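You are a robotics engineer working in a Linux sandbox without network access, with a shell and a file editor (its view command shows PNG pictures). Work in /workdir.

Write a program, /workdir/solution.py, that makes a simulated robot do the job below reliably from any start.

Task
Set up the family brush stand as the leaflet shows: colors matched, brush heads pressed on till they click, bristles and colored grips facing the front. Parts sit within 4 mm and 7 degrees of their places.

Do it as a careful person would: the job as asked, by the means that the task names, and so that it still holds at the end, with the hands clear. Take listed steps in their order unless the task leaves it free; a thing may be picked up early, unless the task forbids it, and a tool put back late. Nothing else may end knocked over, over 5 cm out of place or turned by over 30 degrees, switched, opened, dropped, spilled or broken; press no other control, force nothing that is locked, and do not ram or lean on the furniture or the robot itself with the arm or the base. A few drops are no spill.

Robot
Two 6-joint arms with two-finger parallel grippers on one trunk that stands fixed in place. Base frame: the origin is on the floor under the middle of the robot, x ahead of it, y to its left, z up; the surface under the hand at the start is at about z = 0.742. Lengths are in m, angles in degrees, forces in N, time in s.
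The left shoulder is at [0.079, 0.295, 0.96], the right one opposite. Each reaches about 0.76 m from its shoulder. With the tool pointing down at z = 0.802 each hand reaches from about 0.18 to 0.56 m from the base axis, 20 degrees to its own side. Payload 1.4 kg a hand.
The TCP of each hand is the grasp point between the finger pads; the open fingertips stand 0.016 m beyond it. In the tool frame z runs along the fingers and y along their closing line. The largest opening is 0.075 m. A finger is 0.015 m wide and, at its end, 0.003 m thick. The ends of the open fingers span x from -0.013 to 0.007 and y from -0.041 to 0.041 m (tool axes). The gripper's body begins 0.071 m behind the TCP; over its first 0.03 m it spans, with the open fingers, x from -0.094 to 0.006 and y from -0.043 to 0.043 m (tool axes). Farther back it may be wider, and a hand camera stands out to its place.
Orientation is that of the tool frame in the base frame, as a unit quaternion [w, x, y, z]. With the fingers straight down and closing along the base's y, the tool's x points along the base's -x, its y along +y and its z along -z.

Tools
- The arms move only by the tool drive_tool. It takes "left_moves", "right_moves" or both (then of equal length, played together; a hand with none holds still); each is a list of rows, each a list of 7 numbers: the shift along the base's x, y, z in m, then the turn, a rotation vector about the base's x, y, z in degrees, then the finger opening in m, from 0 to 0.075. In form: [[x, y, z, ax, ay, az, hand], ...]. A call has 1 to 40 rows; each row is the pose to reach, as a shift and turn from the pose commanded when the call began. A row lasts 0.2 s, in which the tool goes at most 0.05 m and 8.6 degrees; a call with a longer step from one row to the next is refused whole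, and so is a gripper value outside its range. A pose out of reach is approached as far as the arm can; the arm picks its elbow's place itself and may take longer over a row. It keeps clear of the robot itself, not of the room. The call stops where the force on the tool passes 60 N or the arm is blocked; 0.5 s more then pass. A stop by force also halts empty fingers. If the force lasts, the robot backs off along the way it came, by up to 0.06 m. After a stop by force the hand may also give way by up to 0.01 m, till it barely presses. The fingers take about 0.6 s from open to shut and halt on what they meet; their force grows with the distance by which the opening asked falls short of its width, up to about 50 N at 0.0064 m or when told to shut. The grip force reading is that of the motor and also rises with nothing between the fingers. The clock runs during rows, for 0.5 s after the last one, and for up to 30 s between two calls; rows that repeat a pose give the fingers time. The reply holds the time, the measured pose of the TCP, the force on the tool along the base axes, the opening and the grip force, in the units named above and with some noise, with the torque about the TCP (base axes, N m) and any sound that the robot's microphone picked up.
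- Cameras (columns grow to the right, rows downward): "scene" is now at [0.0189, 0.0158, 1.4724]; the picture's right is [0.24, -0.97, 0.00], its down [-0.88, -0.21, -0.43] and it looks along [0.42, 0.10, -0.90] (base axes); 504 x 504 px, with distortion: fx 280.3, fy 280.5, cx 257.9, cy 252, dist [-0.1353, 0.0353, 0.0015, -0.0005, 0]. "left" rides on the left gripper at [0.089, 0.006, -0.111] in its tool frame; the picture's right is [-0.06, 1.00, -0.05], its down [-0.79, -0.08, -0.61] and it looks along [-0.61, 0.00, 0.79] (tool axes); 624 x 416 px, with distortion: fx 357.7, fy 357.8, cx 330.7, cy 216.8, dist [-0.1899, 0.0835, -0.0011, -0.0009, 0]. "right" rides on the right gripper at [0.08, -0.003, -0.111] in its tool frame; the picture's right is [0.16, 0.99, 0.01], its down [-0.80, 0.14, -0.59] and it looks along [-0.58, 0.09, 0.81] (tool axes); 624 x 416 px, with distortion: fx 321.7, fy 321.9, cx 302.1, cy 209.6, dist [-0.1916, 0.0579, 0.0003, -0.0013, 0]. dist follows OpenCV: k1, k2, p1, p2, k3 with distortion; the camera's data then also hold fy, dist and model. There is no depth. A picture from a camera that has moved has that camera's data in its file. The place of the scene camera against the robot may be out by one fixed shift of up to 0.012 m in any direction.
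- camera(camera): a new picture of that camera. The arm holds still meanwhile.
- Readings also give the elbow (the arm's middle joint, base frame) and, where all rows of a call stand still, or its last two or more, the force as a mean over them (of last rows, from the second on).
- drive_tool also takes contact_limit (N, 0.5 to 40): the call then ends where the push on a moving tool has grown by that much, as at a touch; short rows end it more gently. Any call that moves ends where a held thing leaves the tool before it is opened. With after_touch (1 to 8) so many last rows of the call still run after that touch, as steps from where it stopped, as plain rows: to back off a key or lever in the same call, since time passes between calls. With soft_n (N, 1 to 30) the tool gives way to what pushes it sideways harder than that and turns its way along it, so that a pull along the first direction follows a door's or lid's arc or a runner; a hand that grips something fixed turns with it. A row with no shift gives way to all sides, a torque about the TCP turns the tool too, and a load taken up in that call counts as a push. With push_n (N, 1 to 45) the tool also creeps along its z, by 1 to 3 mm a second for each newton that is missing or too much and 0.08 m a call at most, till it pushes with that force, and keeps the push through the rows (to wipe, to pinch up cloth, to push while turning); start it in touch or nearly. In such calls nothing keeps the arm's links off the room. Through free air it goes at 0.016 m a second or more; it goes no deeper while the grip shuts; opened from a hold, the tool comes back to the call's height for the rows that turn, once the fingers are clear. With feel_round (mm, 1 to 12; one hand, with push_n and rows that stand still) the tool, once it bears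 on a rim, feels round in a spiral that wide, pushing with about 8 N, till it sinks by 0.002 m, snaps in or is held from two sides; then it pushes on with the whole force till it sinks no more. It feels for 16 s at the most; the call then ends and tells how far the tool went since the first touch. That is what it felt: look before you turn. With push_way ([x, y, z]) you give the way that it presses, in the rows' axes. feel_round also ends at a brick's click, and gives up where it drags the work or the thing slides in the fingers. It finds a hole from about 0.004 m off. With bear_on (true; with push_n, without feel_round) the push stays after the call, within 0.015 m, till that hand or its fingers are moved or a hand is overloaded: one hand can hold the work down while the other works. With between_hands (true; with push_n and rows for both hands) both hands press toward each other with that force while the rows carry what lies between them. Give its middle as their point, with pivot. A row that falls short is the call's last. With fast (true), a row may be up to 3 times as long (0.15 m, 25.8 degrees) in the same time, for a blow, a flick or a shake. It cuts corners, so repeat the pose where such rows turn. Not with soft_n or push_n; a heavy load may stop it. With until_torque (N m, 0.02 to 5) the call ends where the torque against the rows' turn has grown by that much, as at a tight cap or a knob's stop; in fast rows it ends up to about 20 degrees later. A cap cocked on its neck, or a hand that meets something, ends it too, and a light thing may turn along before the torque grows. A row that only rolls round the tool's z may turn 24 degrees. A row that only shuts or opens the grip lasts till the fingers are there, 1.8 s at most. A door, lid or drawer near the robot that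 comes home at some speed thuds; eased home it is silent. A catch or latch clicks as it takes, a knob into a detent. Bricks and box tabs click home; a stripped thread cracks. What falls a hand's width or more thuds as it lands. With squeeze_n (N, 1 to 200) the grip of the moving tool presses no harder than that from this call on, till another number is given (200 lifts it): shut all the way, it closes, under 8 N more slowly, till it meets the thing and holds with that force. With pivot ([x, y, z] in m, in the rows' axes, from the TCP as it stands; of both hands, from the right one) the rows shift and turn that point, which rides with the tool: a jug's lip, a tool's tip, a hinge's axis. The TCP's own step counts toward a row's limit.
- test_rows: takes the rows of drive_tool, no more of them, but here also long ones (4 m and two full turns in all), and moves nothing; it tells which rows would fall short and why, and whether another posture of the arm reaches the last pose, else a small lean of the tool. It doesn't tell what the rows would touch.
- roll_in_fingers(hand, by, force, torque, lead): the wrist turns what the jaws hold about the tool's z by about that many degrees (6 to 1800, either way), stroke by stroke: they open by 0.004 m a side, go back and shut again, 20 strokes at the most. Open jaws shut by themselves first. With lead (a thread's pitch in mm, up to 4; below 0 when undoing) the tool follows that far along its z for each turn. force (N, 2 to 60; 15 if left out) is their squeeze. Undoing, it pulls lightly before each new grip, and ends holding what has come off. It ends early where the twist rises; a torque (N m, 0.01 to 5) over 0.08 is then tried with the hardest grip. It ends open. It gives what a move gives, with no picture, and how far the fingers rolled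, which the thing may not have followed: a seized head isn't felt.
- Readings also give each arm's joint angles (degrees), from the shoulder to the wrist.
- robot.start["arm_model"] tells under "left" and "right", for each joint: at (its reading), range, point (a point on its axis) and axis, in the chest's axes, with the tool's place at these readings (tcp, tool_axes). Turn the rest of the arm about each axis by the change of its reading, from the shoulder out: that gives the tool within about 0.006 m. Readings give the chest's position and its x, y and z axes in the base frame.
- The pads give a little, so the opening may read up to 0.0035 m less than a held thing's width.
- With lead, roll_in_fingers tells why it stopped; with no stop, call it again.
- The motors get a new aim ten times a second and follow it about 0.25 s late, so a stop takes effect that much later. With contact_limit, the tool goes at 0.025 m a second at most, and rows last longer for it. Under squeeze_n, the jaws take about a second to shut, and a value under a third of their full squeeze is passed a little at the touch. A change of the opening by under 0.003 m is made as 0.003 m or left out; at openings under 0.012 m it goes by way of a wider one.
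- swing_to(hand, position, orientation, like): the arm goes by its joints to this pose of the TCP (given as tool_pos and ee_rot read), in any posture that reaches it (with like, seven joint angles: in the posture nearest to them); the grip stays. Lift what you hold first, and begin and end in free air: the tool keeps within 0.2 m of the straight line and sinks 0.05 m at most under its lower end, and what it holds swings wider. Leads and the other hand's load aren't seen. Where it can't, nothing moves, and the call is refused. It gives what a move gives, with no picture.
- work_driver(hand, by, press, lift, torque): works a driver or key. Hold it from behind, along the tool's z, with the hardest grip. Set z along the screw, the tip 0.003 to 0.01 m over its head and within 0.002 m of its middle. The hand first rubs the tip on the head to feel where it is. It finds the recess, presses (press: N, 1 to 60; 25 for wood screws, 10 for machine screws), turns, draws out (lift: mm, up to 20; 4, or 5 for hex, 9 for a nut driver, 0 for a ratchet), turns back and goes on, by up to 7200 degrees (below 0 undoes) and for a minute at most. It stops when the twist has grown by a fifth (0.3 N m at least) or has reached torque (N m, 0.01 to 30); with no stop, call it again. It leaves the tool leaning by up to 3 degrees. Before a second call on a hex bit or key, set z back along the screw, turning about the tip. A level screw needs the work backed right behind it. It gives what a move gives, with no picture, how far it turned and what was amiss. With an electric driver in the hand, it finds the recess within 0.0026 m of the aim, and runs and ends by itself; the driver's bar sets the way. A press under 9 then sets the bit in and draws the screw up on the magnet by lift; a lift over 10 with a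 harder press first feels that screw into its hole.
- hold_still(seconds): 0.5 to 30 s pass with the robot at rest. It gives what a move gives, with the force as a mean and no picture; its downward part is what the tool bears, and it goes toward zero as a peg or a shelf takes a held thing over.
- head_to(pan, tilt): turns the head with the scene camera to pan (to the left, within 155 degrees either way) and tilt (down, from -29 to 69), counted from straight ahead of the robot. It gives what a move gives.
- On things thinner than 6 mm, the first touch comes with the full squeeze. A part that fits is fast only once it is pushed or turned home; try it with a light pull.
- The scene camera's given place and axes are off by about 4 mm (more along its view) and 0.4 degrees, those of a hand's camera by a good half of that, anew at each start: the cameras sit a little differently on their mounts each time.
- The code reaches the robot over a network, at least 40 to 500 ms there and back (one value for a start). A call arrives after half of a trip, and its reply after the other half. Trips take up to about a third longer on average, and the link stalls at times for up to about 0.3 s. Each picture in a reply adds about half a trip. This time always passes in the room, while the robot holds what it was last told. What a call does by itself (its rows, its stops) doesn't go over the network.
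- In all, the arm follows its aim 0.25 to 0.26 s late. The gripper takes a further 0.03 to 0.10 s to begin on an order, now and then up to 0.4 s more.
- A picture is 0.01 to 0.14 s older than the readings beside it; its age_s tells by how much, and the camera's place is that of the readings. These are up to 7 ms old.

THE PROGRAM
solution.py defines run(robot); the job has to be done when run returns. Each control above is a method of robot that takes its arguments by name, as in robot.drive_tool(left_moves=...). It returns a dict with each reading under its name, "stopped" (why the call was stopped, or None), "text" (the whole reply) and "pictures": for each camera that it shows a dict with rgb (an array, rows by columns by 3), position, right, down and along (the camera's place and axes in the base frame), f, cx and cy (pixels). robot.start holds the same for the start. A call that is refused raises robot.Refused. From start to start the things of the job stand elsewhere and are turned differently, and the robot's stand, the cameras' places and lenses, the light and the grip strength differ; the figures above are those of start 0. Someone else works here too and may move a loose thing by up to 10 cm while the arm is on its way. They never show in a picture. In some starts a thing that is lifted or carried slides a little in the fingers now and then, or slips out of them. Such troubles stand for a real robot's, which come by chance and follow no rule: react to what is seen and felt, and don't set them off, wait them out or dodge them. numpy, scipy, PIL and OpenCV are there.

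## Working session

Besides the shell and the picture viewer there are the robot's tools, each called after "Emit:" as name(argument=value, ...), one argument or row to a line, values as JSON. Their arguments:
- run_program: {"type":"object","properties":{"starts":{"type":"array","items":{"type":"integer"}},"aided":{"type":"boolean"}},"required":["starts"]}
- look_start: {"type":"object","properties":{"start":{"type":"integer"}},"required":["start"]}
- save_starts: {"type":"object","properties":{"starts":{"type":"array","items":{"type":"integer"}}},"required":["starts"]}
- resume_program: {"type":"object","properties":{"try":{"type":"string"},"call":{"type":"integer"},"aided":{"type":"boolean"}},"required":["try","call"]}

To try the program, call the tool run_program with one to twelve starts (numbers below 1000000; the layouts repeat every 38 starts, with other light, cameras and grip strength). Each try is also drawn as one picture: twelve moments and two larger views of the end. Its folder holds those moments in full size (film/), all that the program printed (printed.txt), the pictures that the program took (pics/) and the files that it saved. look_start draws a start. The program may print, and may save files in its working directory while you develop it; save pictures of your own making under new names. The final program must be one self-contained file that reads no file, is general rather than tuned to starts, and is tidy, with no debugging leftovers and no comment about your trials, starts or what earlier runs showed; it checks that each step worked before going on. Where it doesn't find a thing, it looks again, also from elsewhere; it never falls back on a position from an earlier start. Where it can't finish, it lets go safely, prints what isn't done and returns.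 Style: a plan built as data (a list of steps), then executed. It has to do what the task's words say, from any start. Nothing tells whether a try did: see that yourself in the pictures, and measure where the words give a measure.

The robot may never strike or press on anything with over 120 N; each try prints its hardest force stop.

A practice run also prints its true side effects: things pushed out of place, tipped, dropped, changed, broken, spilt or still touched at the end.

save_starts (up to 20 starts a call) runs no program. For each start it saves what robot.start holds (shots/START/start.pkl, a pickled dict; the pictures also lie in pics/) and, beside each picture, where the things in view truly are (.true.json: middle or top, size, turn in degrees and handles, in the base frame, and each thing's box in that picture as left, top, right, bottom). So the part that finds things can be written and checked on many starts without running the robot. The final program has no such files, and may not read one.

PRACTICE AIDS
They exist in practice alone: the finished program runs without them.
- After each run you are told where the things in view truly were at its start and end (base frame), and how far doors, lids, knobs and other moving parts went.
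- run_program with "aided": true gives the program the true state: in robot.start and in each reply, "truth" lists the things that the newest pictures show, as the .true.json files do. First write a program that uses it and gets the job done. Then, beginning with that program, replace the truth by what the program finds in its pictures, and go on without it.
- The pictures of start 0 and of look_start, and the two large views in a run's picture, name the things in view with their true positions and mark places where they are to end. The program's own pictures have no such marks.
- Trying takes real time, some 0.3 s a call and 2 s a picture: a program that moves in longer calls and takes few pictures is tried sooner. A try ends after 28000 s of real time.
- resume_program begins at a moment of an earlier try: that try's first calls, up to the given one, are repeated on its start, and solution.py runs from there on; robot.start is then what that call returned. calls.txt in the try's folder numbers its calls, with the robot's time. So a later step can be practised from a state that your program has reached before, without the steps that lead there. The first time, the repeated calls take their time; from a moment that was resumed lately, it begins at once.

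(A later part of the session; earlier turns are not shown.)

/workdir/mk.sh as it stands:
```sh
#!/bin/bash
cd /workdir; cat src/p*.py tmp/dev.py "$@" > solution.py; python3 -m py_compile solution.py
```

```bash
cd /workdir && sed -n 1,290p src/p9_skills.py
```

```text
# ---------------------------------------------------------------- looking

HEAD_VIEWS = [(3, 58), (20, 55), (-15, 55), (3, 45), (3, 68)]
# Distance, azimuth (against the line from the shoulder) and pitch of the views for a search.
SEARCH_VIEWS = [(370, 0, 10), (360, 35, 20), (360, -35, 20), (290, 15, 0), (290, -60, 20), (290, 60, 20)]


class Scout:
    """Moves the hands about and finds things with the cameras."""

    def __init__(self, robot):
        self.robot, self.world = robot, World(robot)
        self.arms, self.picture = list(self.world.arms.values()), None
        self.parked = set()

    def look(self, arm):
        self.picture = self.world.shoot(arm.camera)
        return self.world.study(self.picture)

    def go(self, arm, tool, opening):
        """Takes a hand to a pose. Its fingers change their gap at the end of the way that has room for it."""
        goal = arm.solve(tool)
        if joint_margin(goal) < -1.5:
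            raise Trouble('the place is out of reach')
        gaps = np.linspace(arm.gap, opening, 5)[:, None]
        room_here, room_there = clearance(self.world, np.array([arm.pose(), tool]), hand_balls(arm), gaps).min(0)
        if opening != arm.opening and room_here > min(room_there, 15):
            arm.grip(opening)
        arm.follow(route(self.world, arm, goal), 110 if arm.held else 170)
        if opening != arm.opening:
            arm.grip(opening)
        if arm.adrift:
            arm.resume()

    def park(self, arm):
        if arm not in self.parked:
            side = SIDES[arm.side]
            self.go(arm, shift(285, 440 * side, 1025) @ aim(28 * side, 25), arm.opening)
            self.parked.add(arm)

    def clear_hands(self):
        for arm in self.arms:
            self.park(arm)

    def travel(self, arm, tool, opening=None):
        self.park(arm.other)
        self.parked.discard(arm)
        self.go(arm, tool, arm.opening if opening is None else opening)

    def view(self, arm, target, distance, swing, pitch):
        """Looks at a place with one hand's camera. Returns the matches, or None if there is no such view."""
        azimuth = heading(target - shoulder(arm.side)) + swing + RANDOM.uniform(-8, 8)
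        tool = viewpoint(self.world, arm, target, distance, azimuth, pitch)[1]
        if tool is not None:
            with suppress(Trouble):
                self.travel(arm, tool, 75)
                return self.look(arm)
        return None

    def inspect(self, thing, azimuth=None, pitch=25, distance=190):
        """Looks at a thing from close by, with the hand that has the better view. Tells whether it is there."""
        target, options = thing.middle(), []
        for arm in self.arms:
            way = heading(target - shoulder(arm.side)) + RANDOM.uniform(-40, 40) if azimuth is None else azimuth
            shortfall, tool = viewpoint(self.world, arm, target, distance + thing.radius, way, pitch)
            options.append((shortfall + (arm in self.parked), arm, tool))
        _, arm, tool = min(options, key=lambda option: option[0])
        if tool is None:
            raise Trouble(f'there is no view of the {thing.name}')
        self.travel(arm, tool, 75)
        match = self.look(arm).get(thing)
        return bool(match and match.good)

    def overlook(self, things):
        """Looks for large things with the scene camera."""
        self.clear_hands()
        for pan, dip in HEAD_VIEWS:
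            self.robot.head_to(pan=pan, tilt=dip)
            picture = self.world.shoot(self.world.overview)
            self.world.study(picture)
            for thing in things:
                if not thing.known:
                    self.world.find(picture, thing, np.array([700 if thing.kind == 'leaflet' else 440, 70]),
                                    480 if thing.kind == 'tray' else 280)
            if all(thing.known for thing in things):
                return

    def spot(self, things, centre, radius):
        """Looks for the things in the last picture, and drops finds that it does not bear out."""
        for thing in things:
            if thing.known and not thing.holder and thing.missed >= np.clip(thing.seen, 1, 2):
                thing.known = False
            if not thing.known:
                self.world.find(self.picture, thing, centre, radius)

    def search(self, things, centre, radius, views=SEARCH_VIEWS):
        """Looks at a place from several sides, till each of the missing things has been seen there a few times."""
        centre, missing = np.r_[centre[:2], self.world.table() + 10], [thing for thing in things if not thing.known]
        arm = min(self.arms, key=lambda arm: norm(centre - shoulder(arm.side)))
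        for view in views:
            if all(thing.known and thing.seen > 2 for thing in missing):
                break
            if self.view(arm, centre, *view) is not None:
                self.spot(missing, centre, radius)
        for thing in missing:
            if thing.known and thing.seen < 2:
                thing.known = self.recognise(thing)

    def search_everywhere(self, things):
        for centre in zip(*grid([340, 530], [30, -200, 260, -420, 480])):
            self.search(things, np.array(centre), 200, SEARCH_VIEWS[1:4])
        for thing in things:
            if not thing.known:
                raise Trouble(f'the {thing.name} is nowhere to be seen')

    def survey(self):
        """Finds all the things of the job."""
        world = self.world
        for kind in ('leaflet', 'stand', 'tray', 'tray', 'cup', 'floss', 'saucer', 'head', 'head', 'head'):
            world.add(kind)
        for colour in COLOURS:
            world.add('handle', colour)
            world.add('ring', colour)
        self.overlook(world.named('leaflet', 'stand', 'tray'))
        stand = world.named('stand')[0]
        for arm, kinds in zip(self.arms, (('cup', 'floss', 'handle'), ('saucer', 'ring', 'head'))):
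            if stand.known:
                self.view(arm, stand.place(), 370, 20, 25)
            trays = [tray for tray in world.named('tray') if tray.known]
            for tray in sorted(trays, key=lambda tray: -SIDES[arm.side] * tray.place()[1]):
                self.search(world.named(*kinds), tray.place(), 220)
        self.search_everywhere([thing for thing in world.things if thing.kind not in SCENERY])
        for tray in trays:
            world.furnish(tray, min(world.named('handle', 'head'), key=lambda t: norm(t.place() - tray.place())).kind)

    def recognise(self, thing):
        """Tells whether the thing is at or near the place where it should be."""
        for distance, leeway in ((190, 0), (240, 3), (170, 5)):
            thing.loosen([leeway] * 6 if thing.radius < 50 else [leeway, leeway, 0, 0, 0, leeway / 2])
            if self.inspect(thing, distance=distance):
                thing.missed = 0
                return True
        return False

    def verify(self, thing):
        """Looks whether a thing and what bears it are still there. What is not, counts as lost."""
        if thing.seated():
            self.verify(thing.holder)
        for tray in self.world.named('tray'):
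            if tray.known and norm(tray.place() - thing.place()) < tray.radius + 20:
                tray.loosen([10, 10, 0, 0, 0, 3])
        if thing.located() and not self.recognise(thing):
            thing.pass_to(None)
            thing.known = False

    def relocate(self):
        """Finds the things again that are no longer where they were seen."""
        for thing in self.world.things:
            if thing.located() and thing.missed > 2 and thing.kind not in SCENERY:
                self.verify(thing)
        for thing in self.world.things:
            if not thing.known and thing.kind not in SCENERY:
                self.search([thing], thing.place(), MOVED_BY + thing.height)
                if not thing.known and thing.kind == 'stand':
                    self.overlook([thing])
                self.search_everywhere([thing])

    def read_turn(self, thing):
        """Looks at a handle's grip or a head's bristles till it is clear which way they face."""
        pitch, distance, wanted = (35, 180, 1) if thing.kind == 'handle' else (-20 if thing.seated() else 10, 150, 2)
        thing.readings = 0
        for count, swing in enumerate((25, -25, 60, -60, 0, 100, -100)):
            self.inspect(thing, yaw(thing.pose()) + 90 + swing, pitch, distance)
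            if thing.kind == 'head' and not thing.seated() and not (count and thing.readings):
                self.world.read_bristles(self.picture, thing)
            if thing.missed > 1 and not thing.seated():
                thing.known = False
                raise Trouble(f'the {thing.name} is not where it was')
            if thing.readings >= wanted and thing.doubt() < 1.5:
                return


# ---------------------------------------------------------------- handling

FIT_LENGTH = 14     # a head has to be pressed over the last part of its way
PRESS_FORCES = (17, 24, 31, 38, 45, 52)
TURN_SLACK = 3.5
# Where to try to put a thing in, along and across the line of sight.
TRIALS = [(0, 0), (0, 0), (2, 0), (-2, 0), (0, 2), (0, -2), (4, 0), (-4, 0)]


class Seat:
    """A place for a thing, given against the thing that bears it, or a spot to stand it on."""

    def __init__(self, bearer, offset):
        self.bearer, self.offset = bearer, offset

    def pose(self):
        if not self.bearer:
            return self.offset
        to_front = turn(2, -yaw(self.bearer.local()) if self.bearer.seated() else 0)
        return self.bearer.pose() @ to_front @ self.offset

    def height(self, thing):
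        return thing.place()[2] - self.pose()[2, 3]

    def holds(self, thing):
        off = inverse(self.pose()) @ thing.pose()
        return norm(off[:2, 3]) < 3 and abs(off[2, 3]) < 2.6 and tilt(off) < 4

    def guides(self, thing):
        """Whether the thing is far enough in to stay there if it is let go."""
        off = inverse(self.pose()) @ thing.pose()
        return norm(off[:2, 3]) < 6 and -10 < off[2, 3] < 0.75 * HOLDS[thing.kind].depth and tilt(off) < 15

    def turn_left(self, thing):
        """The turn that would make the thing face the front."""
        return wrap(yaw(self.pose()) - yaw(thing.pose()), SYMMETRY[thing.kind]) if thing.kind in SYMMETRY else 0


class Worker(Scout):
    """Picks things up and puts them in their places."""

    def __init__(self, robot):
        super().__init__(robot)
        self.seats, self.goal, self.last_grasp, self.taken_from = {}, None, None, None

    def confirm(self, arm, thing, frame):
        """Checks that the thing is still at the pose that the grasp was planned for."""
        doubt = thing.doubt()
        match = self.look(arm).get(thing)
        change = difference(thing.pose(), frame)
        if match and match.share > 0.3 and not match.good and match.quality < 0.6 or norm(change[:3]) > 12:
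            thing.missed += 3
            raise Trouble(f'the {thing.name} is not where it was')
        if norm(change[3:]) > 15 or thing.doubt() > doubt + 5:
            raise Trouble(f'the {thing.name} may have turned')

    def reach(self, thing, grasp):
        """Brings the fingers to the thing, going by the pictures."""
        arm, frame = grasp.arm, thing.pose()
        self.travel(arm, frame @ grasp.tool @ shift(z=-grasp.back), grasp.opening)
        for back in (0.4 * grasp.back, 2):
            self.confirm(arm, thing, frame)
            self.last_grasp, self.taken_from = grasp, thing.pose()
            arm.glide(thing.pose() @ grasp.tool @ shift(z=-back), 30)
        self.look(arm)
        arm.settle(thing.pose() @ grasp.tool, [1.3, 1.3, 1.2, 3, 3, 4], tries=6)
        if norm(difference(thing.pose() @ grasp.tool, arm.pose()) / [5, 5, 4.5, 10, 10, 15]) > 1:
            raise Trouble(f'the fingers do not get to the {thing.name}')

    def grasp(self, thing, grasp):
        arm = grasp.arm
        self.reach(thing, grasp)
        arm.grip(0, HOLDS[thing.kind].squeeze)
        if abs(arm.gap - grasp.width) > 4.5:
            thing.missed += 3
            raise Trouble(f'the fingers missed the {thing.name}')
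        spin = 2.5 if thing.kind == 'handle' else 1
        thing.loosen([0.8, 0.8, 0.4, 1.2, 1.2, spin] if upright(thing.pose()) else [2, 2, 1, 3, 3, 3])
        self.taken_from = thing.pose()
        thing.pass_to(arm)
        self.centre_in_fingers(thing)
        self.look(arm)

    def centre_in_fingers(self, thing):
        """Tells the filter that the thing's axis lies midway between the pads. Bristles push a head's top aside."""
        state, local = self.world.state, thing.local()
        state.loosen(thing.slots, [0, 2, 0, 0, 0, 0])
        level = (PADS - local[:3, 3]) @ local[:3, 2]
        arms = np.outer([level - 15, level + 15], local[:3, 2])
        rows = state.pick(thing.slots, np.array([lever(arm)[1] for arm in arms]))
        lean = np.clip(1.5 * local[1, 1], -1, 1) * (thing.kind == 'head' and local[2, 2] < 0)
        state.tell(rows, np.array([-0.8, 0.8]) * lean - local[1, 3] - arms[:, 1], [0.3, 0.3])

    def still_held(self):
        return self.last_grasp.arm.gap > 0.6 * self.last_grasp.width

    def watch(self, thing):
        """Checks that the thing is still in the fingers and looks how it sits there."""
        if not self.still_held():
            raise Trouble(f'the {thing.name} has slipped out of the fingers')
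        self.look(thing.holder)

    def release(self):
        grasp, self.last_grasp = self.last_grasp, None
        arm, thing = grasp.arm, grasp.arm.held
        arm.relax()
```

```bash
cd /workdir && sed -n 290,540p src/p9_skills.py
```

```text
        arm.relax()
        if thing:
            thing.pass_to(None)
            thing.loosen([1, 1, 1.5, 1.5, 1.5, 3])
        arm.grip(grasp.opening)
        arm.back_off(grasp.back)
        match = self.look(arm).get(thing)
        if thing and not (match and match.good):
            thing.missed += 3

    def bring(self, thing, frame, speed=30, force=0.0):
        thing.holder.glide(frame @ inverse(thing.local()), speed, force)

    def line_up(self, thing, seat, offset, tolerance):
        """Holds the thing at an offset from its seat, going by the pictures."""
        limits = [tolerance, tolerance, 1.6, 2.5, 2.5, 1.6 if thing.kind in SYMMETRY else 6]
        for _ in range(3):
            self.watch(thing)
            goal = pose(offset) @ seat.pose()
            if norm(difference(goal, thing.pose()) / limits) < 1.2:
                break
            thing.holder.settle(goal, limits, thing.local(), 8)

    def sink(self, thing, seat, height, leeway, forces):
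        """Lowers the thing straight down to a height over its seat, and tells whether it got there."""
        for force in forces:
            self.bring(thing, shift(z=height - seat.height(thing)) @ thing.pose() if height else seat.pose(), 12, force)
            if seat.height(thing) < height + leeway + 1:
                self.watch(thing)
            if seat.height(thing) < height + leeway:
                return True
        return False

    def insert(self, thing, seat):
        """Brings the held thing into its seat; a head only as far as it goes without pressing."""
        arm, depth = thing.holder, HOLDS[thing.kind].depth
        place = seat.bearer.place()
        self.travel(arm, shift(z=depth + HOVER) @ seat.pose() @ inverse(thing.local()))
        self.watch(thing)
        along, start = unit((thing.place() - arm.camera.pose()[:3, 3]) * [1, 1, 0]), depth
        for count, (ahead, aside) in enumerate(TRIALS):
            offset = ahead * along + aside * np.cross(UP, along) + (start + 3) * UP
            self.bring(thing, pose(offset) @ seat.pose())
            self.line_up(thing, seat, offset, 0.6)
            if seat.bearer.missed > 1 or norm(seat.bearer.place() - place) > 15:
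                seat.bearer.missed += 3
                raise Trouble(f'the {seat.bearer.name} is not where it was')
            entered = depth < 8 or start < depth - 8 or self.sink(thing, seat, depth - 8, 4, (0.3, 3))
            if entered and HOLDS[thing.kind].play > 1:
                self.line_up(thing, seat, 1.5 * UP, 0.7)
            if entered and (thing.kind == 'head' or self.sink(thing, seat, 0, 2.8, (2, 5)) or count > 1):
                return
            start = seat.height(thing) if entered else depth
        raise Trouble(f'the {thing.name} does not go in')

    def press(self, head, seat):
        """Presses a head onto its shaft, harder each time, till it clicks."""
        arm, clicks = head.holder, head.holder.clicks
        arm.grip(0, 200)
        for peak in PRESS_FORCES:
            forces = np.r_[np.arange(3, peak, 3), peak, peak, np.arange(peak - 5, 1, -5), 1, 0, 0]
            heights = np.interp(np.maximum.accumulate(forces), [3, 14], [FIT_LENGTH - 2, 1.5])
            heights = np.minimum(heights, max(seat.height(head), 0))
            with suppress(Trouble):     # the arm stalls when the head is home
                arm.bear(shift(z=heights) @ seat.pose() @ inverse(head.local()), forces)
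            self.watch(head)
            if arm.clicks > clicks:
                return
            if not seat.guides(head):
                break
        if abs(seat.height(head)) > 1:
            raise Trouble('the head does not click')

    def stand_on(self, thing, spot):
        """Stands the held thing on a free spot."""
        seat = Seat(None, spot)
        self.travel(thing.holder, shift(z=LIFT) @ spot @ inverse(thing.local()))
        self.watch(thing)
        self.bring(thing, shift(z=5) @ spot)
        self.touch_down(thing, seat)

    def touch_down(self, thing, seat):
        self.line_up(thing, seat, 2.5 * UP, 1.2)
        self.sink(thing, seat, -0.5, 2.5, (0.7, 2))
        self.release()
        self.world.rest(thing)

    def twist(self, thing, angle):
        """Turns a thing where it stands, as far toward angle as one grasp allows."""
        grasp, amount = plan_stroke(self.world, thing, angle)
        bearer, start = thing.holder, pose(thing.local()[:3, 3]) @ turn(2, yaw(thing.local()))
        self.grasp(thing, grasp)
        angles = np.linspace(0, amount, int(abs(amount) / 4) + 2)
        for part in np.array_split(angles, int(abs(amount) / 45) + 1):
            frames = shift(z=2.5) @ Seat(bearer, start).pose() @ turn(2, part)
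            grasp.arm.follow(grasp.arm.solve(frames @ inverse(thing.local())), 60)
            if part[-1] != amount:
                self.watch(thing)
        self.touch_down(thing, Seat(bearer, start @ turn(2, amount)))

    def draw_out(self, ring):
        """Hooks a ring that lies in a tight place with the shut fingertips, and draws it into the open."""
        hook, way = plan_draw(self.world, ring)
        if hook:
            self.reach(ring, hook)
            ring.base = pose(way) @ ring.base
            hook.arm.glide(ring.pose() @ hook.tool, 15, 0.5)
            ring.loosen([5, 5, 0.5, 1, 1, 0])
            self.release()
            if not self.inspect(ring):
                ring.missed += 3
                raise Trouble(f'the {ring.name} has not followed the fingers')

    def advance(self, thing, seat):
        """Does one thing that brings a part nearer to sitting in its seat."""
        self.world.rest(thing)
        if not upright(thing.pose()):
            self.inspect(thing)
        elif thing.kind == 'head':
            self.read_turn(thing)
        elif thing.kind == 'ring' and not seat.guides(thing):
            self.draw_out(thing)
        grasp, ending, spot = plan_carry(self.world, thing, seat.pose())
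        on_shaft = thing.kind == 'head' and seat.guides(thing)
        if on_shaft and abs(seat.turn_left(thing)) > 10:
            return self.twist(thing, seat.turn_left(thing))
        if on_shaft:
            grasp = plan_stroke(self.world, thing, 1)[0]
        elif thing.kind == 'head' and spot is None and abs(yaw(ending)) > 1:
            return self.twist(thing, -yaw(ending))
        self.grasp(thing, grasp)
        if not on_shaft:
            self.bring(thing, shift(z=LIFT) @ thing.pose())
            self.watch(thing)
            if spot is not None:
                return self.stand_on(thing, spot @ ending)
            self.insert(thing, Seat(seat.bearer, seat.offset @ ending))
        if thing.kind == 'head':
            self.press(thing, seat)
        seat.bearer.loosen([0.4, 0.4, 0, 0, 0, 1 if seat.bearer.seated() else 0.1])
        self.release()
        if thing.kind == 'head':
            self.fasten(thing, seat)

    def fasten(self, thing, seat):
        """Tells the filter that the thing stands upright in its seat and moves with what bears it."""
        state, play = self.world.state, HOLDS[thing.kind].play
        thing.pass_to(seat.bearer)
        thing.loosen([0.3, 0.3, 0.7, 0.5, 0.5, 0])
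        errors = difference(seat.offset @ turn(2, yaw(thing.local())), thing.local())
        state.tell(state.pick(thing.slots[:5]), errors[:5], [play, play, 0.2, 0.12, 0.12])
        self.seats[thing] = seat

    def work_on(self, thing, seat):
        """Does what the part needs next, and tells whether it is finished."""
        if not thing.seated():
            if not seat.holds(thing) and norm(thing.place() - seat.pose()[:3, 3]) < 15:
                self.inspect(thing)
            if not seat.holds(thing) or thing.kind == 'head' and thing not in self.seats:
                self.advance(thing, seat)
                return False
            self.fasten(thing, seat)
        return thing.kind != 'handle' or self.turn_to_front(thing)

    def turn_to_front(self, handle):
        """Tells whether a handle, and its head if it has one, face the front. If not, it turns them."""
        parts = [handle] + [head for head in self.world.named('head') if head.holder is handle]
        if abs(self.seats[handle].turn_left(handle)) < 20 + 2 * handle.doubt():
            for part in parts:
                self.read_turn(part)
        turns = [self.seats[part].turn_left(part) for part in parts]
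        if np.abs(turns).max() < TURN_SLACK + np.ptp(turns) / 4:
            return True
        self.twist(handle, np.mean(turns))
        return False

    def fit(self, thing, seat):
        """Gets one part into its seat, facing the front. Parts that have left their seats are put back first."""
        part, mishaps = thing, 0
        for _ in range(30):
            try:
                self.recover()
                self.relocate()
                part, self.goal = next((job for job in self.seats.items() if not job[0].seated()), (thing, seat))
                if self.work_on(part, self.goal) and part is thing:
                    return
            except Trouble:
                mishaps += 1
                if self.last_grasp:
                    part.failures.append(self.taken_from @ self.last_grasp.tool)
                if mishaps > 8:
                    raise
        raise Trouble(f'the {part.name} does not sit right')

    def assemble(self, *parts):
        """Fits parts that are given as (name, name of the bearer, place on the bearer); the farthest comes first."""
        jobs = [(name, Seat(self.world.named(bearer)[0], shift(*place))) for name, bearer, place in parts]
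        for name, seat in sorted(jobs, key=lambda job: -job[1].pose()[0, 3]):
            spare = [thing for thing in self.world.named(name) if thing not in self.seats]
            self.fit(min(spare, key=lambda thing: norm(thing.place() - seat.pose()[:3, 3])), seat)

    def check(self, *kinds):
        """Looks at the fitted parts of those kinds once more, and puts right what has shifted."""
        for thing in self.world.named(*kinds):
            if not self.recognise(thing):
                thing.missed += 3
            self.fit(thing, self.seats[thing])
        for thing in self.world.named(*kinds):
            if abs(self.seats[thing].turn_left(thing)) > 7:
                raise Trouble(f'the {thing.name} does not face the front')

    def count_clicks(self):
        if sum(arm.clicks for arm in self.arms) < len(self.world.named('head')):
            raise Trouble('a head has gone down without a click')

    def put_aside(self, thing):
        """Stands the held thing on the nearest free spot that its hand can reach, or puts it back."""
        arm, world, grasp = thing.holder, self.world, self.last_grasp
        for place in sorted(free_spots(world, thing), key=lambda place: norm(place - thing.place())):
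            spots = pose(place) @ turn(2, np.arange(0, 360, 10))
            tools = spots @ inverse(thing.local())
            margin = np.min([joint_margin(arm.solve(shift(z=up) @ tools)) for up in (0, LIFT)], 0)
            merit = np.minimum(margin, clearance(world, shift(z=8) @ tools, hand_balls(arm), grasp.opening))
            if merit.max() > 3:
                self.stand_on(thing, spots[(merit + 0.01 * margin).argmax()])
                return
        self.stand_on(thing, self.taken_from)

    def recover(self):
        """Gets the hand empty and free after something has gone wrong."""
        if not self.last_grasp:
            return
        thing, seat, lost = self.last_grasp.arm.held, self.goal, not self.still_held()
        if thing and not lost and not seat.guides(thing) and norm(thing.place() - self.taken_from[:3, 3]) > 6:
            thing.holder.rise(LIFT)
            return self.put_aside(thing)
        self.release()
        if thing and lost and norm(thing.place()[:2] - seat.pose()[:2, 3]) < 12:
            home = shift(z=FIT_LENGTH * (thing.kind == 'head')) @ seat.pose()
            thing.put(pose(home[:3, 3]) @ turn(2, yaw(thing.pose())), [3, 3, 5, 2, 2, 10])
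            thing.missed = 3
        elif thing and lost:
            thing.known = False

    def give_up(self):
        """Lets go safely and takes the hands away."""
        for action in (self.recover, self.clear_hands):
            try:
                action()
            except (Trouble, self.robot.Refused) as trouble:
                print(f'The hands may not be clear, because {trouble}.')
```

```bash
cd /workdir && ./mk.sh && echo built && tail -5 solution.py
```

```text
built
    for t,(p,h,*_) in zip(w.things,d['things']):
        if h in w.arms: t.holder=w.arms[h]; t.holder.held=t
        elif h is not None: t.holder=w.things[h]
    if k:
        k.seats={w.things[t]:Seat(w.things[b],o) for t,(b,o) in d['seats'].items()}; k.parked={w.arms[s] for s in d['parked']}; g=d['grasp']; k.last_grasp=g and Grasp(w.arms[g[0]],*(*g[1:],g[2]+16)[:4])
```

Emit:
run_program(
  starts=[11,15,16,17,18,19,20,21,22,23],
  aided=true,
)

```text
start 11: the program ran to its end; ended at 1399 s after 723 calls; force stops 0; side effects: none; picture: runs/038_start11/film.png
truly, at the start (base frame, m): family brush stand middle [0.413, 0.082, 0.77], turned -71.0 degrees; pink toothbrush handle middle [0.383, 0.293, 0.837], turned 179.0 degrees; pink ring middle [0.285, -0.357, 0.753], turned 120.0 degrees; blue toothbrush handle middle [0.384, 0.353, 0.837], turned 111.0 degrees; blue ring middle [0.377, -0.302, 0.757], turned 40.0 degrees; green toothbrush handle middle [0.384, 0.413, 0.837], turned 113.0 degrees; green ring middle [0.378, -0.15, 0.757], turned 150.0 degrees; floss box middle [0.261, 0.395, 0.776], turned -125.0 degrees; gray drip saucer middle [0.307, -0.25, 0.76], turned -86.0 degrees; yellow rinsing cup middle [0.256, 0.318, 0.793], turned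 -117.0 degrees; brush head middle [0.421, -0.167, 0.794], turned -89.0 degrees; brush head middle [0.422, -0.227, 0.794], turned -89.0 degrees; brush head middle [0.444, -0.28, 0.79], turned -89.0 degrees; brush head tray middle [0.358, -0.229, 0.761], turned -89.0 degrees; handle tray middle [0.319, 0.354, 0.757], turned -91.0 degrees; toothbrush leaflet middle [0.711, 0.093, 0.881], turned -90.0 degrees
truly, at the end (base frame, m): family brush stand middle [0.412, 0.082, 0.77], turned -71.0 degrees; pink toothbrush handle middle [0.374, 0.187, 0.857], turned -72.0 degrees; pink ring middle [0.374, 0.187, 0.915], turned 123.0 degrees; blue toothbrush handle middle [0.391, 0.139, 0.857], turned -64.0 degrees; green toothbrush handle middle [0.409, 0.09, 0.857], turned -67.0 degrees; green ring middle [0.408, 0.09, 0.915], turned -168.0 degrees; floss box middle [0.425, 0.045, 0.796], turned 109.0 degrees; gray drip saucer middle [0.447, -0.015, 0.78], turned -31.0 degrees; yellow rinsing cup middle [0.447, -0.014, 0.817], turned -94.0 degrees; brush head middle [0.407, 0.09, 0.956], turned -71.0 degrees; brush head middle [0.39, 0.138, 0.956], turned -78.0 degrees; brush head middle [0.372, 0.187, 0.956], turned -72.0 degrees; handle tray middle [0.319, 0.354, 0.757], turned -90.0 degrees; brush head tray middle [0.361, -0.228, 0.761], turned -89.0 degrees; blue pajama top middle [0.529, 0.599, 0.778], its own corners (two of the hem, then the upper outer ends) [[0.553, 0.609, 0.761], [0.53, 0.617, 0.75], [0.464, 0.683, 0.75], [0.562, 0.5, 0.764]], the middle of its top edge [0.479, 0.577, 0.75], 22% lying open

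start 15: the program ran to its end; ended at 1442 s after 630 calls; force stops 0; side effects: none; picture: runs/038_start15/film.png
truly, at the start (base frame, m): family brush stand middle [0.466, 0.158, 0.753], turned -170.0 degrees; pink ring middle [0.375, -0.175, 0.74], turned 91.0 degrees; blue toothbrush handle middle [0.466, 0.419, 0.82], turned 86.0 degrees; blue ring middle [0.306, -0.201, 0.74], turned 103.0 degrees; green toothbrush handle middle [0.446, 0.476, 0.82], turned 123.0 degrees; green ring middle [0.393, -0.112, 0.74], turned 93.0 degrees; floss box middle [0.337, 0.404, 0.759], turned 121.0 degrees; gray drip saucer middle [0.473, -0.296, 0.74], turned -82.0 degrees; yellow rinsing cup middle [0.37, 0.331, 0.776], turned 92.0 degrees; brush head middle [0.456, -0.092, 0.777], turned -85.0 degrees; brush head middle [0.462, -0.153, 0.777], turned -53.0 degrees; brush head middle [0.45, -0.193, 0.773], turned -65.0 degrees; handle tray middle [0.405, 0.398, 0.74], turned -71.0 degrees; brush head tray middle [0.398, -0.157, 0.744], turned -85.0 degrees
truly, at the end (base frame, m): family brush stand middle [0.467, 0.158, 0.753], turned -170.0 degrees; pink toothbrush handle middle [0.576, 0.178, 0.84], turned -169.0 degrees; pink ring middle [0.577, 0.178, 0.898], turned 137.0 degrees; blue toothbrush handle middle [0.525, 0.169, 0.84], turned -169.0 degrees; blue ring middle [0.525, 0.169, 0.898], turned 177.0 degrees; green toothbrush handle middle [0.474, 0.159, 0.84], turned -170.0 degrees; green ring middle [0.474, 0.16, 0.898], turned 113.0 degrees; floss box middle [0.427, 0.151, 0.779], turned 10.0 degrees; gray drip saucer middle [0.365, 0.14, 0.764], turned 0.0 degrees; yellow rinsing cup middle [0.363, 0.14, 0.8], turned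 40.0 degrees; brush head middle [0.576, 0.179, 0.94], turned -169.0 degrees; brush head middle [0.525, 0.171, 0.939], turned -171.0 degrees; brush head middle [0.474, 0.161, 0.939], turned -174.0 degrees; handle tray middle [0.404, 0.398, 0.74], turned -71.0 degrees; brush head tray middle [0.398, -0.16, 0.744], turned -85.0 degrees

start 16: the program ran to its end; ended at 1048 s after 541 calls; force stops 0; side effects: none; picture: runs/038_start16/film.png
truly, at the start (base frame, m): family brush stand middle [0.408, 0.075, 0.77], turned 31.0 degrees; pink toothbrush handle middle [0.43, 0.297, 0.837], turned 70.0 degrees; pink ring middle [0.415, -0.352, 0.753], turned 72.0 degrees; blue toothbrush handle middle [0.449, 0.415, 0.837], turned -118.0 degrees; blue ring middle [0.316, -0.172, 0.757], turned 49.0 degrees; green toothbrush handle middle [0.44, 0.356, 0.837], turned -58.0 degrees; green ring middle [0.361, -0.181, 0.757], turned 73.0 degrees; floss box middle [0.297, 0.421, 0.776], turned 161.0 degrees; gray drip saucer middle [0.288, -0.23, 0.76], turned 151.0 degrees; yellow rinsing cup middle [0.35, 0.318, 0.793], turned -54.0 degrees; brush head middle [0.404, -0.183, 0.79], turned -83.0 degrees; brush head middle [0.416, -0.217, 0.794], turned -145.0 degrees; brush head middle [0.429, -0.277, 0.79], turned -74.0 degrees; handle tray middle [0.376, 0.367, 0.757], turned -99.0 degrees; brush head tray middle [0.352, -0.215, 0.761], turned -93.0 degrees
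truly, at the end (base frame, m): family brush stand middle [0.408, 0.075, 0.77], turned 31.0 degrees; pink toothbrush handle middle [0.311, 0.018, 0.857], turned 28.0 degrees; blue toothbrush handle middle [0.356, 0.045, 0.857], turned 32.0 degrees; green toothbrush handle middle [0.401, 0.071, 0.857], turned 29.0 degrees; green ring middle [0.401, 0.071, 0.915], turned 108.0 degrees; floss box middle [0.443, 0.095, 0.796], turned 31.0 degrees; gray drip saucer middle [0.498, 0.128, 0.78], turned 102.0 degrees; yellow rinsing cup middle [0.497, 0.129, 0.817], turned -89.0 degrees; brush head middle [0.402, 0.07, 0.956], turned 30.0 degrees; brush head middle [0.357, 0.044, 0.956], turned 32.0 degrees; brush head middle [0.312, 0.017, 0.956], turned 30.0 degrees; handle tray middle [0.376, 0.367, 0.757], turned -99.0 degrees; brush head tray middle [0.352, -0.215, 0.761], turned -93.0 degrees; blue pajama top middle [0.573, 0.598, 0.779], its own corners (two of the hem, then the upper outer ends) [[0.598, 0.607, 0.761], [0.576, 0.616, 0.75], [0.514, 0.686, 0.75], [0.599, 0.497, 0.765]], the middle of its top edge [0.522, 0.58, 0.75], 22% lying open

start 17: the program ran to its end; ended at 1329 s after 792 calls; force stops 0; side effects: none; picture: runs/038_start17/film.png
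truly, at the start (base frame, m): family brush stand middle [0.518, 0.054, 0.762], turned 17.0 degrees; pink ring middle [0.459, -0.191, 0.749], turned -128.0 degrees; blue toothbrush handle middle [0.54, 0.321, 0.829], turned 139.0 degrees; blue ring middle [0.452, -0.304, 0.749], turned 25.0 degrees; green toothbrush handle middle [0.553, 0.379, 0.829], turned -47.0 degrees; green ring middle [0.522, -0.36, 0.745], turned 91.0 degrees; floss box middle [0.46, 0.389, 0.768], turned -154.0 degrees; gray drip saucer middle [0.42, -0.239, 0.752], turned 128.0 degrees; yellow rinsing cup middle [0.422, 0.321, 0.785], turned 63.0 degrees; brush head middle [0.513, -0.162, 0.782], turned -60.0 degrees; brush head middle [0.503, -0.241, 0.782], turned -109.0 degrees; brush head middle [0.524, -0.296, 0.786], turned -92.0 degrees; handle tray middle [0.477, 0.335, 0.749], turned -103.0 degrees; brush head tray middle [0.462, -0.234, 0.753], turned -92.0 degrees
truly, at the end (base frame, m): family brush stand middle [0.518, 0.054, 0.762], turned 17.0 degrees; pink toothbrush handle middle [0.41, 0.023, 0.849], turned 15.0 degrees; blue toothbrush handle middle [0.46, 0.038, 0.849], turned 18.0 degrees; green toothbrush handle middle [0.509, 0.052, 0.849], turned 16.0 degrees; green ring middle [0.51, 0.052, 0.907], turned 72.0 degrees; floss box middle [0.555, 0.066, 0.788], turned -163.0 degrees; gray drip saucer middle [0.616, 0.084, 0.772], turned 106.0 degrees; yellow rinsing cup middle [0.616, 0.083, 0.809], turned 38.0 degrees; brush head middle [0.51, 0.051, 0.948], turned 18.0 degrees; brush head middle [0.46, 0.036, 0.948], turned 18.0 degrees; brush head middle [0.41, 0.021, 0.947], turned 17.0 degrees; handle tray middle [0.476, 0.335, 0.749], turned -103.0 degrees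; brush head tray middle [0.466, -0.23, 0.753], turned -90.0 degrees

start 18: the program ran to its end; ended at 1326 s after 652 calls; force stops 0; side effects: none; picture: runs/038_start18/film.png
truly, at the start (base frame, m): family brush stand middle [0.481, 0.23, 0.758], turned 31.0 degrees; pink toothbrush handle middle [0.464, 0.416, 0.825], turned 42.0 degrees; pink ring middle [0.424, -0.055, 0.745], turned -173.0 degrees; blue toothbrush handle middle [0.47, 0.476, 0.825], turned -46.0 degrees; blue ring middle [0.415, -0.178, 0.745], turned -124.0 degrees; green toothbrush handle middle [0.459, 0.356, 0.825], turned -162.0 degrees; green ring middle [0.427, -0.098, 0.745], turned 142.0 degrees; floss box middle [0.34, 0.497, 0.764], turned -162.0 degrees; gray drip saucer middle [0.365, -0.097, 0.748], turned 45.0 degrees; yellow rinsing cup middle [0.373, 0.379, 0.781], turned 28.0 degrees; brush head middle [0.492, -0.038, 0.777], turned -104.0 degrees; brush head middle [0.512, -0.125, 0.777], turned -107.0 degrees; brush head middle [0.474, -0.163, 0.777], turned -104.0 degrees; handle tray middle [0.4, 0.422, 0.745], turned -96.0 degrees; brush head tray middle [0.437, -0.103, 0.749], turned -93.0 degrees; blue pajama top middle [0.591, 0.731, 0.766], its own corners (two of the hem, then the upper outer ends) [[0.615, 0.743, 0.749], [0.592, 0.75, 0.738], [0.522, 0.812, 0.738], [0.629, 0.635, 0.752]], the middle of its top edge [0.543, 0.708, 0.738], 22% lying open
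truly, at the end (base frame, m): family brush stand middle [0.481, 0.23, 0.758], turned 31.0 degrees; pink toothbrush handle middle [0.384, 0.173, 0.845], turned 29.0 degrees; blue toothbrush handle middle [0.429, 0.2, 0.845], turned 29.0 degrees; green toothbrush handle middle [0.474, 0.227, 0.845], turned 30.0 degrees; green ring middle [0.474, 0.227, 0.903], turned -175.0 degrees; floss box middle [0.515, 0.251, 0.784], turned -149.0 degrees; gray drip saucer middle [0.57, 0.283, 0.768], turned 78.0 degrees; yellow rinsing cup middle [0.568, 0.284, 0.805], turned 12.0 degrees; brush head middle [0.475, 0.226, 0.943], turned 31.0 degrees; brush head middle [0.43, 0.199, 0.943], turned 33.0 degrees; brush head middle [0.385, 0.172, 0.943], turned 30.0 degrees; handle tray middle [0.399, 0.422, 0.745], turned -96.0 degrees

start 19: the program ran to its end; ended at 1453 s after 647 calls; force stops 0; side effects: none; picture: runs/038_start19/film.png
truly, at the start (base frame, m): family brush stand middle [0.544, 0.072, 0.758], turned -18.0 degrees; pink toothbrush handle middle [0.512, 0.319, 0.825], turned -72.0 degrees; pink ring middle [0.47, -0.218, 0.745], turned 173.0 degrees; blue toothbrush handle middle [0.51, 0.259, 0.825], turned -40.0 degrees; blue ring middle [0.511, -0.235, 0.745], turned -112.0 degrees; green toothbrush handle middle [0.514, 0.379, 0.825], turned -115.0 degrees; green ring middle [0.449, -0.156, 0.745], turned 110.0 degrees; floss box middle [0.415, 0.37, 0.764], turned -29.0 degrees; gray drip saucer middle [0.421, -0.268, 0.749], turned 135.0 degrees; yellow rinsing cup middle [0.418, 0.267, 0.781], turned 111.0 degrees; brush head middle [0.532, -0.163, 0.778], turned -90.0 degrees; brush head middle [0.539, -0.207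, 0.782], turned -78.0 degrees; brush head middle [0.543, -0.291, 0.778], turned -68.0 degrees; handle tray middle [0.447, 0.322, 0.745], turned -92.0 degrees; brush head tray middle [0.476, -0.22, 0.749], turned -78.0 degrees
truly, at the end (base frame, m): family brush stand middle [0.544, 0.072, 0.758], turned -18.0 degrees; pink toothbrush handle middle [0.437, 0.107, 0.845], turned -18.0 degrees; blue toothbrush handle middle [0.487, 0.091, 0.845], turned -18.0 degrees; blue ring middle [0.487, 0.09, 0.903], turned -98.0 degrees; green toothbrush handle middle [0.536, 0.074, 0.845], turned -18.0 degrees; green ring middle [0.536, 0.074, 0.903], turned 133.0 degrees; floss box middle [0.582, 0.058, 0.784], turned -18.0 degrees; gray drip saucer middle [0.642, 0.039, 0.769], turned -180.0 degrees; yellow rinsing cup middle [0.642, 0.039, 0.805], turned 78.0 degrees; brush head middle [0.535, 0.073, 0.944], turned -18.0 degrees; brush head middle [0.486, 0.089, 0.944], turned -20.0 degrees; brush head middle [0.437, 0.106, 0.944], turned -18.0 degrees; handle tray middle [0.446, 0.322, 0.745], turned -92.0 degrees; brush head tray middle [0.479, -0.22, 0.749], turned -78.0 degrees

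start 20: the program ran to its end; ended at 1394 s after 737 calls; force stops 0; side effects: none; picture: runs/038_start20/film.png
truly, at the start (base frame, m): family brush stand middle [0.5, 0.098, 0.761], turned 149.0 degrees; pink toothbrush handle middle [0.524, 0.353, 0.828], turned -162.0 degrees; pink ring middle [0.493, -0.223, 0.748], turned 64.0 degrees; blue toothbrush handle middle [0.527, 0.413, 0.828], turned 143.0 degrees; blue ring middle [0.508, -0.273, 0.748], turned -145.0 degrees; green toothbrush handle middle [0.522, 0.293, 0.828], turned -94.0 degrees; green ring middle [0.471, -0.172, 0.748], turned 4.0 degrees; floss box middle [0.456, 0.389, 0.767], turned 2.0 degrees; gray drip saucer middle [0.432, -0.287, 0.751], turned -98.0 degrees; yellow rinsing cup middle [0.406, 0.316, 0.784], turned 64.0 degrees; brush head middle [0.514, -0.159, 0.78], turned -88.0 degrees; brush head middle [0.544, -0.206, 0.784], turned -115.0 degrees; brush head middle [0.547, -0.283, 0.78], turned -98.0 degrees; handle tray middle [0.46, 0.356, 0.748], turned -93.0 degrees; brush head tray middle [0.481, -0.214, 0.752], turned -84.0 degrees
truly, at the end (base frame, m): family brush stand middle [0.496, 0.1, 0.761], turned 149.0 degrees; pink toothbrush handle middle [0.592, 0.042, 0.848], turned 148.0 degrees; pink ring middle [0.592, 0.041, 0.906], turned 85.0 degrees; blue toothbrush handle middle [0.546, 0.069, 0.848], turned 149.0 degrees; blue ring middle [0.547, 0.069, 0.906], turned -106.0 degrees; green toothbrush handle middle [0.503, 0.096, 0.848], turned 149.0 degrees; floss box middle [0.461, 0.121, 0.787], turned -32.0 degrees; gray drip saucer middle [0.407, 0.154, 0.771], turned -19.0 degrees; yellow rinsing cup middle [0.405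, 0.154, 0.808], turned 40.0 degrees; brush head middle [0.592, 0.043, 0.946], turned 149.0 degrees; brush head middle [0.547, 0.07, 0.946], turned 149.0 degrees; brush head middle [0.504, 0.097, 0.946], turned 149.0 degrees; handle tray middle [0.459, 0.356, 0.748], turned -93.0 degrees; brush head tray middle [0.483, -0.214, 0.752], turned -84.0 degrees

start 21: the program ran to its end; ended at 2733 s after 1609 calls; force stops 0; side effects: none; picture: runs/038_start21/film.png
truly, at the start (base frame, m): family brush stand middle [0.456, -0.032, 0.758], turned -46.0 degrees; pink toothbrush handle middle [0.418, 0.316, 0.825], turned 27.0 degrees; pink ring middle [0.37, -0.408, 0.741], turned 171.0 degrees; blue toothbrush handle middle [0.397, 0.372, 0.825], turned 141.0 degrees; blue ring middle [0.404, -0.208, 0.745], turned -149.0 degrees; green toothbrush handle middle [0.439, 0.26, 0.825], turned -62.0 degrees; green ring middle [0.329, -0.348, 0.745], turned 136.0 degrees; floss box middle [0.308, 0.34, 0.764], turned -26.0 degrees; gray drip saucer middle [0.326, -0.297, 0.748], turned 46.0 degrees; yellow rinsing cup middle [0.337, 0.259, 0.781], turned -34.0 degrees; brush head middle [0.472, -0.186, 0.778], turned -98.0 degrees; brush head middle [0.485, -0.254, 0.778], turned -108.0 degrees; brush head middle [0.452, -0.317, 0.778], turned -64.0 degrees; brush head tray middle [0.4, -0.277, 0.749], turned -83.0 degrees; handle tray middle [0.357, 0.293, 0.745], turned -69.0 degrees; toothbrush leaflet middle [0.736, 0.024, 0.869], turned -87.0 degrees
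truly, at the end (base frame, m): family brush stand middle [0.455, -0.032, 0.758], turned -46.0 degrees; pink toothbrush handle middle [0.377, 0.049, 0.845], turned -53.0 degrees; pink ring middle [0.377, 0.05, 0.903], turned -69.0 degrees; blue toothbrush handle middle [0.413, 0.012, 0.845], turned -46.0 degrees; green toothbrush handle middle [0.449, -0.025, 0.845], turned -46.0 degrees; floss box middle [0.483, -0.061, 0.784], turned 134.0 degrees; gray drip saucer middle [0.526, -0.107, 0.768], turned -1.0 degrees; yellow rinsing cup middle [0.524, -0.108, 0.805], turned -79.0 degrees; brush head middle [0.448, -0.026, 0.944], turned -46.0 degrees; brush head middle [0.412, 0.011, 0.944], turned -48.0 degrees; brush head middle [0.376, 0.048, 0.944], turned -38.0 degrees; handle tray middle [0.354, 0.293, 0.745], turned -69.0 degrees; brush head tray middle [0.407, -0.282, 0.749], turned -83.0 degrees; blue pajama top middle [0.537, 0.554, 0.766], its own corners (two of the hem, then the upper outer ends) [[0.561, 0.565, 0.749], [0.537, 0.572, 0.738], [0.469, 0.636, 0.738], [0.572, 0.457, 0.752]], the middle of its top edge [0.487, 0.531, 0.738], 22% lying open

start 22: the program ran to its end; ended at 1167 s after 597 calls; force stops 0; side effects: none; picture: runs/038_start22/film.png
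truly, at the start (base frame, m): family brush stand middle [0.501, 0.015, 0.762], turned -81.0 degrees; pink toothbrush handle middle [0.511, 0.382, 0.829], turned -31.0 degrees; pink ring middle [0.478, -0.267, 0.749], turned 68.0 degrees; blue toothbrush handle middle [0.513, 0.322, 0.829], turned 22.0 degrees; blue ring middle [0.479, -0.186, 0.749], turned -15.0 degrees; green toothbrush handle middle [0.515, 0.262, 0.829], turned 69.0 degrees; green ring middle [0.524, -0.385, 0.745], turned 157.0 degrees; floss box middle [0.457, 0.314, 0.768], turned 18.0 degrees; gray drip saucer middle [0.382, -0.325, 0.752], turned -51.0 degrees; yellow rinsing cup middle [0.396, 0.298, 0.785], turned 27.0 degrees; brush head middle [0.51, -0.212, 0.782], turned -81.0 degrees; brush head middle [0.521, -0.261, 0.786], turned -90.0 degrees; brush head middle [0.521, -0.32, 0.786], turned -128.0 degrees; brush head tray middle [0.457, -0.261, 0.753], turned -90.0 degrees; handle tray middle [0.448, 0.319, 0.749], turned -88.0 degrees
truly, at the end (base frame, m): family brush stand middle [0.501, 0.015, 0.762], turned -81.0 degrees; pink toothbrush handle middle [0.482, 0.126, 0.849], turned -81.0 degrees; pink ring middle [0.482, 0.126, 0.907], turned 117.0 degrees; blue toothbrush handle middle [0.49, 0.074, 0.849], turned -81.0 degrees; blue ring middle [0.491, 0.075, 0.907], turned 84.0 degrees; green toothbrush handle middle [0.499, 0.024, 0.849], turned -81.0 degrees; green ring middle [0.499, 0.024, 0.907], turned 120.0 degrees; floss box middle [0.507, -0.024, 0.788], turned 99.0 degrees; gray drip saucer middle [0.517, -0.087, 0.772], turned -57.0 degrees; yellow rinsing cup middle [0.516, -0.086, 0.809], turned 3.0 degrees; brush head middle [0.498, 0.024, 0.948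], turned -79.0 degrees; brush head middle [0.489, 0.074, 0.948], turned -83.0 degrees; brush head middle [0.481, 0.126, 0.948], turned -80.0 degrees; handle tray middle [0.448, 0.319, 0.749], turned -88.0 degrees; brush head tray middle [0.46, -0.259, 0.753], turned -90.0 degrees

start 23: the program ran to its end; ended at 1196 s after 577 calls; force stops 0; side effects: none; picture: runs/038_start23/film.png
truly, at the start (base frame, m): family brush stand middle [0.428, 0.058, 0.764], turned 28.0 degrees; pink toothbrush handle middle [0.432, 0.339, 0.831], turned 40.0 degrees; pink ring middle [0.443, -0.315, 0.747], turned 27.0 degrees; blue toothbrush handle middle [0.425, 0.279, 0.831], turned -112.0 degrees; blue ring middle [0.386, -0.157, 0.751], turned -39.0 degrees; green toothbrush handle middle [0.438, 0.398, 0.831], turned 114.0 degrees; green ring middle [0.377, -0.324, 0.747], turned -126.0 degrees; floss box middle [0.416, 0.507, 0.766], turned -79.0 degrees; gray drip saucer middle [0.354, -0.248, 0.754], turned -19.0 degrees; yellow rinsing cup middle [0.302, 0.324, 0.787], turned 135.0 degrees; brush head middle [0.459, -0.131, 0.788], turned -85.0 degrees; brush head middle [0.465, -0.19, 0.788], turned -85.0 degrees; brush head middle [0.448, -0.255, 0.784], turned -90.0 degrees; brush head tray middle [0.402, -0.196, 0.755], turned -85.0 degrees; handle tray middle [0.367, 0.346, 0.751], turned -96.0 degrees; toothbrush leaflet middle [0.74, 0.121, 0.876], turned -87.0 degrees
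truly, at the end (base frame, m): family brush stand middle [0.428, 0.058, 0.764], turned 28.0 degrees; pink toothbrush handle middle [0.329, 0.006, 0.851], turned 27.0 degrees; blue toothbrush handle middle [0.376, 0.03, 0.851], turned 26.0 degrees; green toothbrush handle middle [0.421, 0.054, 0.851], turned 29.0 degrees; green ring middle [0.42, 0.054, 0.909], turned -63.0 degrees; floss box middle [0.463, 0.077, 0.79], turned -152.0 degrees; gray drip saucer middle [0.521, 0.107, 0.774], turned -39.0 degrees; yellow rinsing cup middle [0.52, 0.106, 0.811], turned 107.0 degrees; brush head middle [0.421, 0.053, 0.95], turned 27.0 degrees; brush head middle [0.376, 0.029, 0.95], turned 28.0 degrees; brush head middle [0.33, 0.005, 0.95], turned 29.0 degrees; handle tray middle [0.366, 0.346, 0.751], turned -96.0 degrees; brush head tray middle [0.402, -0.194, 0.755], turned -85.0 degrees; blue pajama top middle [0.517, 0.644, 0.773], its own corners (two of the hem, then the upper outer ends) [[0.54, 0.656, 0.755], [0.517, 0.662, 0.744], [0.447, 0.724, 0.744], [0.556, 0.548, 0.759]], the middle of its top edge [0.468, 0.619, 0.745], 22% lying open
```

```bash
cd /workdir && python3 tmp/judge.py '038*'; for d in runs/038*; do echo $d; cat $d/printed.txt | head -3; done; N=70 python3 tmp/ev.py '038_*' | sed 's/D:[a-z]*[0-9]* | //g; s/## [0-9]* heard: snap | //g' | cut -c1-2500
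```

```text
038_start11 FAIL 2.6mm yellow rinsing cup; 7deg blue handle; tilt 0 floss box; snaps 3
038_start15 OK  1.7mm yellow rinsing cup; 4deg green head; tilt 1 green ring; snaps 3
038_start16 OK  2.0mm pink ring; 3deg pink handle; tilt 1 pink ring; snaps 3
038_start17 OK  2.1mm yellow rinsing cup; 2deg pink handle; tilt 0 floss box; snaps 3
038_start18 OK  2.2mm yellow rinsing cup; 2deg pink handle; tilt 0 floss box; snaps 3
038_start19 OK  1.6mm floss box; 2deg blue head; tilt 1 pink ring; snaps 3
038_start20 OK  2.0mm yellow rinsing cup; 1deg floss box; tilt 0 floss box; snaps 3
038_start21 FAIL 3.5mm yellow rinsing cup; 8deg pink head; tilt 0 floss box; snaps 3
038_start22 OK  2.2mm yellow rinsing cup; 2deg blue head; tilt 1 pink ring; snaps 3
038_start23 OK  1.3mm gray drip saucer; 2deg blue handle; tilt 0 floss box; snaps 3
runs/038_start11
runs/038_start15
runs/038_start16
runs/038_start17
runs/038_start18
runs/038_start19
runs/038_start20
runs/038_start21
runs/038_start22
runs/038_start23
== 038_start11
BLOCKED 337 pink ring 5.6 for 0 | MOVED head 465-467 [3. 1. 0.] | TROUBLE 549 the blue handle is not where it was turn_to_front, twist, twist, grasp, grasp, reach, reach, confi | D:c722
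== 038_start15
MOVED head 459-461 [ 0. -4. -1.] | D:c629
== 038_start16
D:c540
== 038_start17
TROUBLE 71 the saucer is not where it was grasp, grasp, reach, reach, confirm | TROUBLE 77 the saucer is not where it was grasp, grasp, reach, reach, confirm | TROUBLE 96 the place is out of reach insert, insert, travel, go | MOVED head 477-481 [6. 1. 2.] | BLOCKED 503 blue ring 7.0 for 0 | MOVED head 534-542 [-2.  4.  0.] | D:c791
== 038_start18
BLOCKED 242 blue handle 16.5 for 10 | MOVED head 309-317 [5. 3. 0.] | MOVED head 350-358 [ 1. -4.  1.] | D:c651
== 038_start19
BLOCKED 408 blue ring 5.6 for 0 | MOVED head 430-438 [ 3. -2. -1.] | D:c646
== 038_start20
MOVED brush 176-178 [-4.  2.  0.] | BLOCKED 410 green ring 6.1 for 0 | D:c736
== 038_start21
MOVED handle 304-306 [-3.  0.  0.] | MOVED head 339-347 [ 3. -4.  1.] | MOVED head 379-387 [ 4. -1. -1.] | BLOCKED 435 pink ring 7.9 for 0 | Stopped because the pink handle does not sit right. Not done: everything still in place; each head has clicked
== 038_start22
BLOCKED 365 blue ring 6.1 for 0 | MOVED head 522-524 [3. 2. 0.] | D:c596
== 038_start23
TROUBLE 307 the green ring is not where it was grasp, grasp, reach, reach, confirm | D:c576
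```

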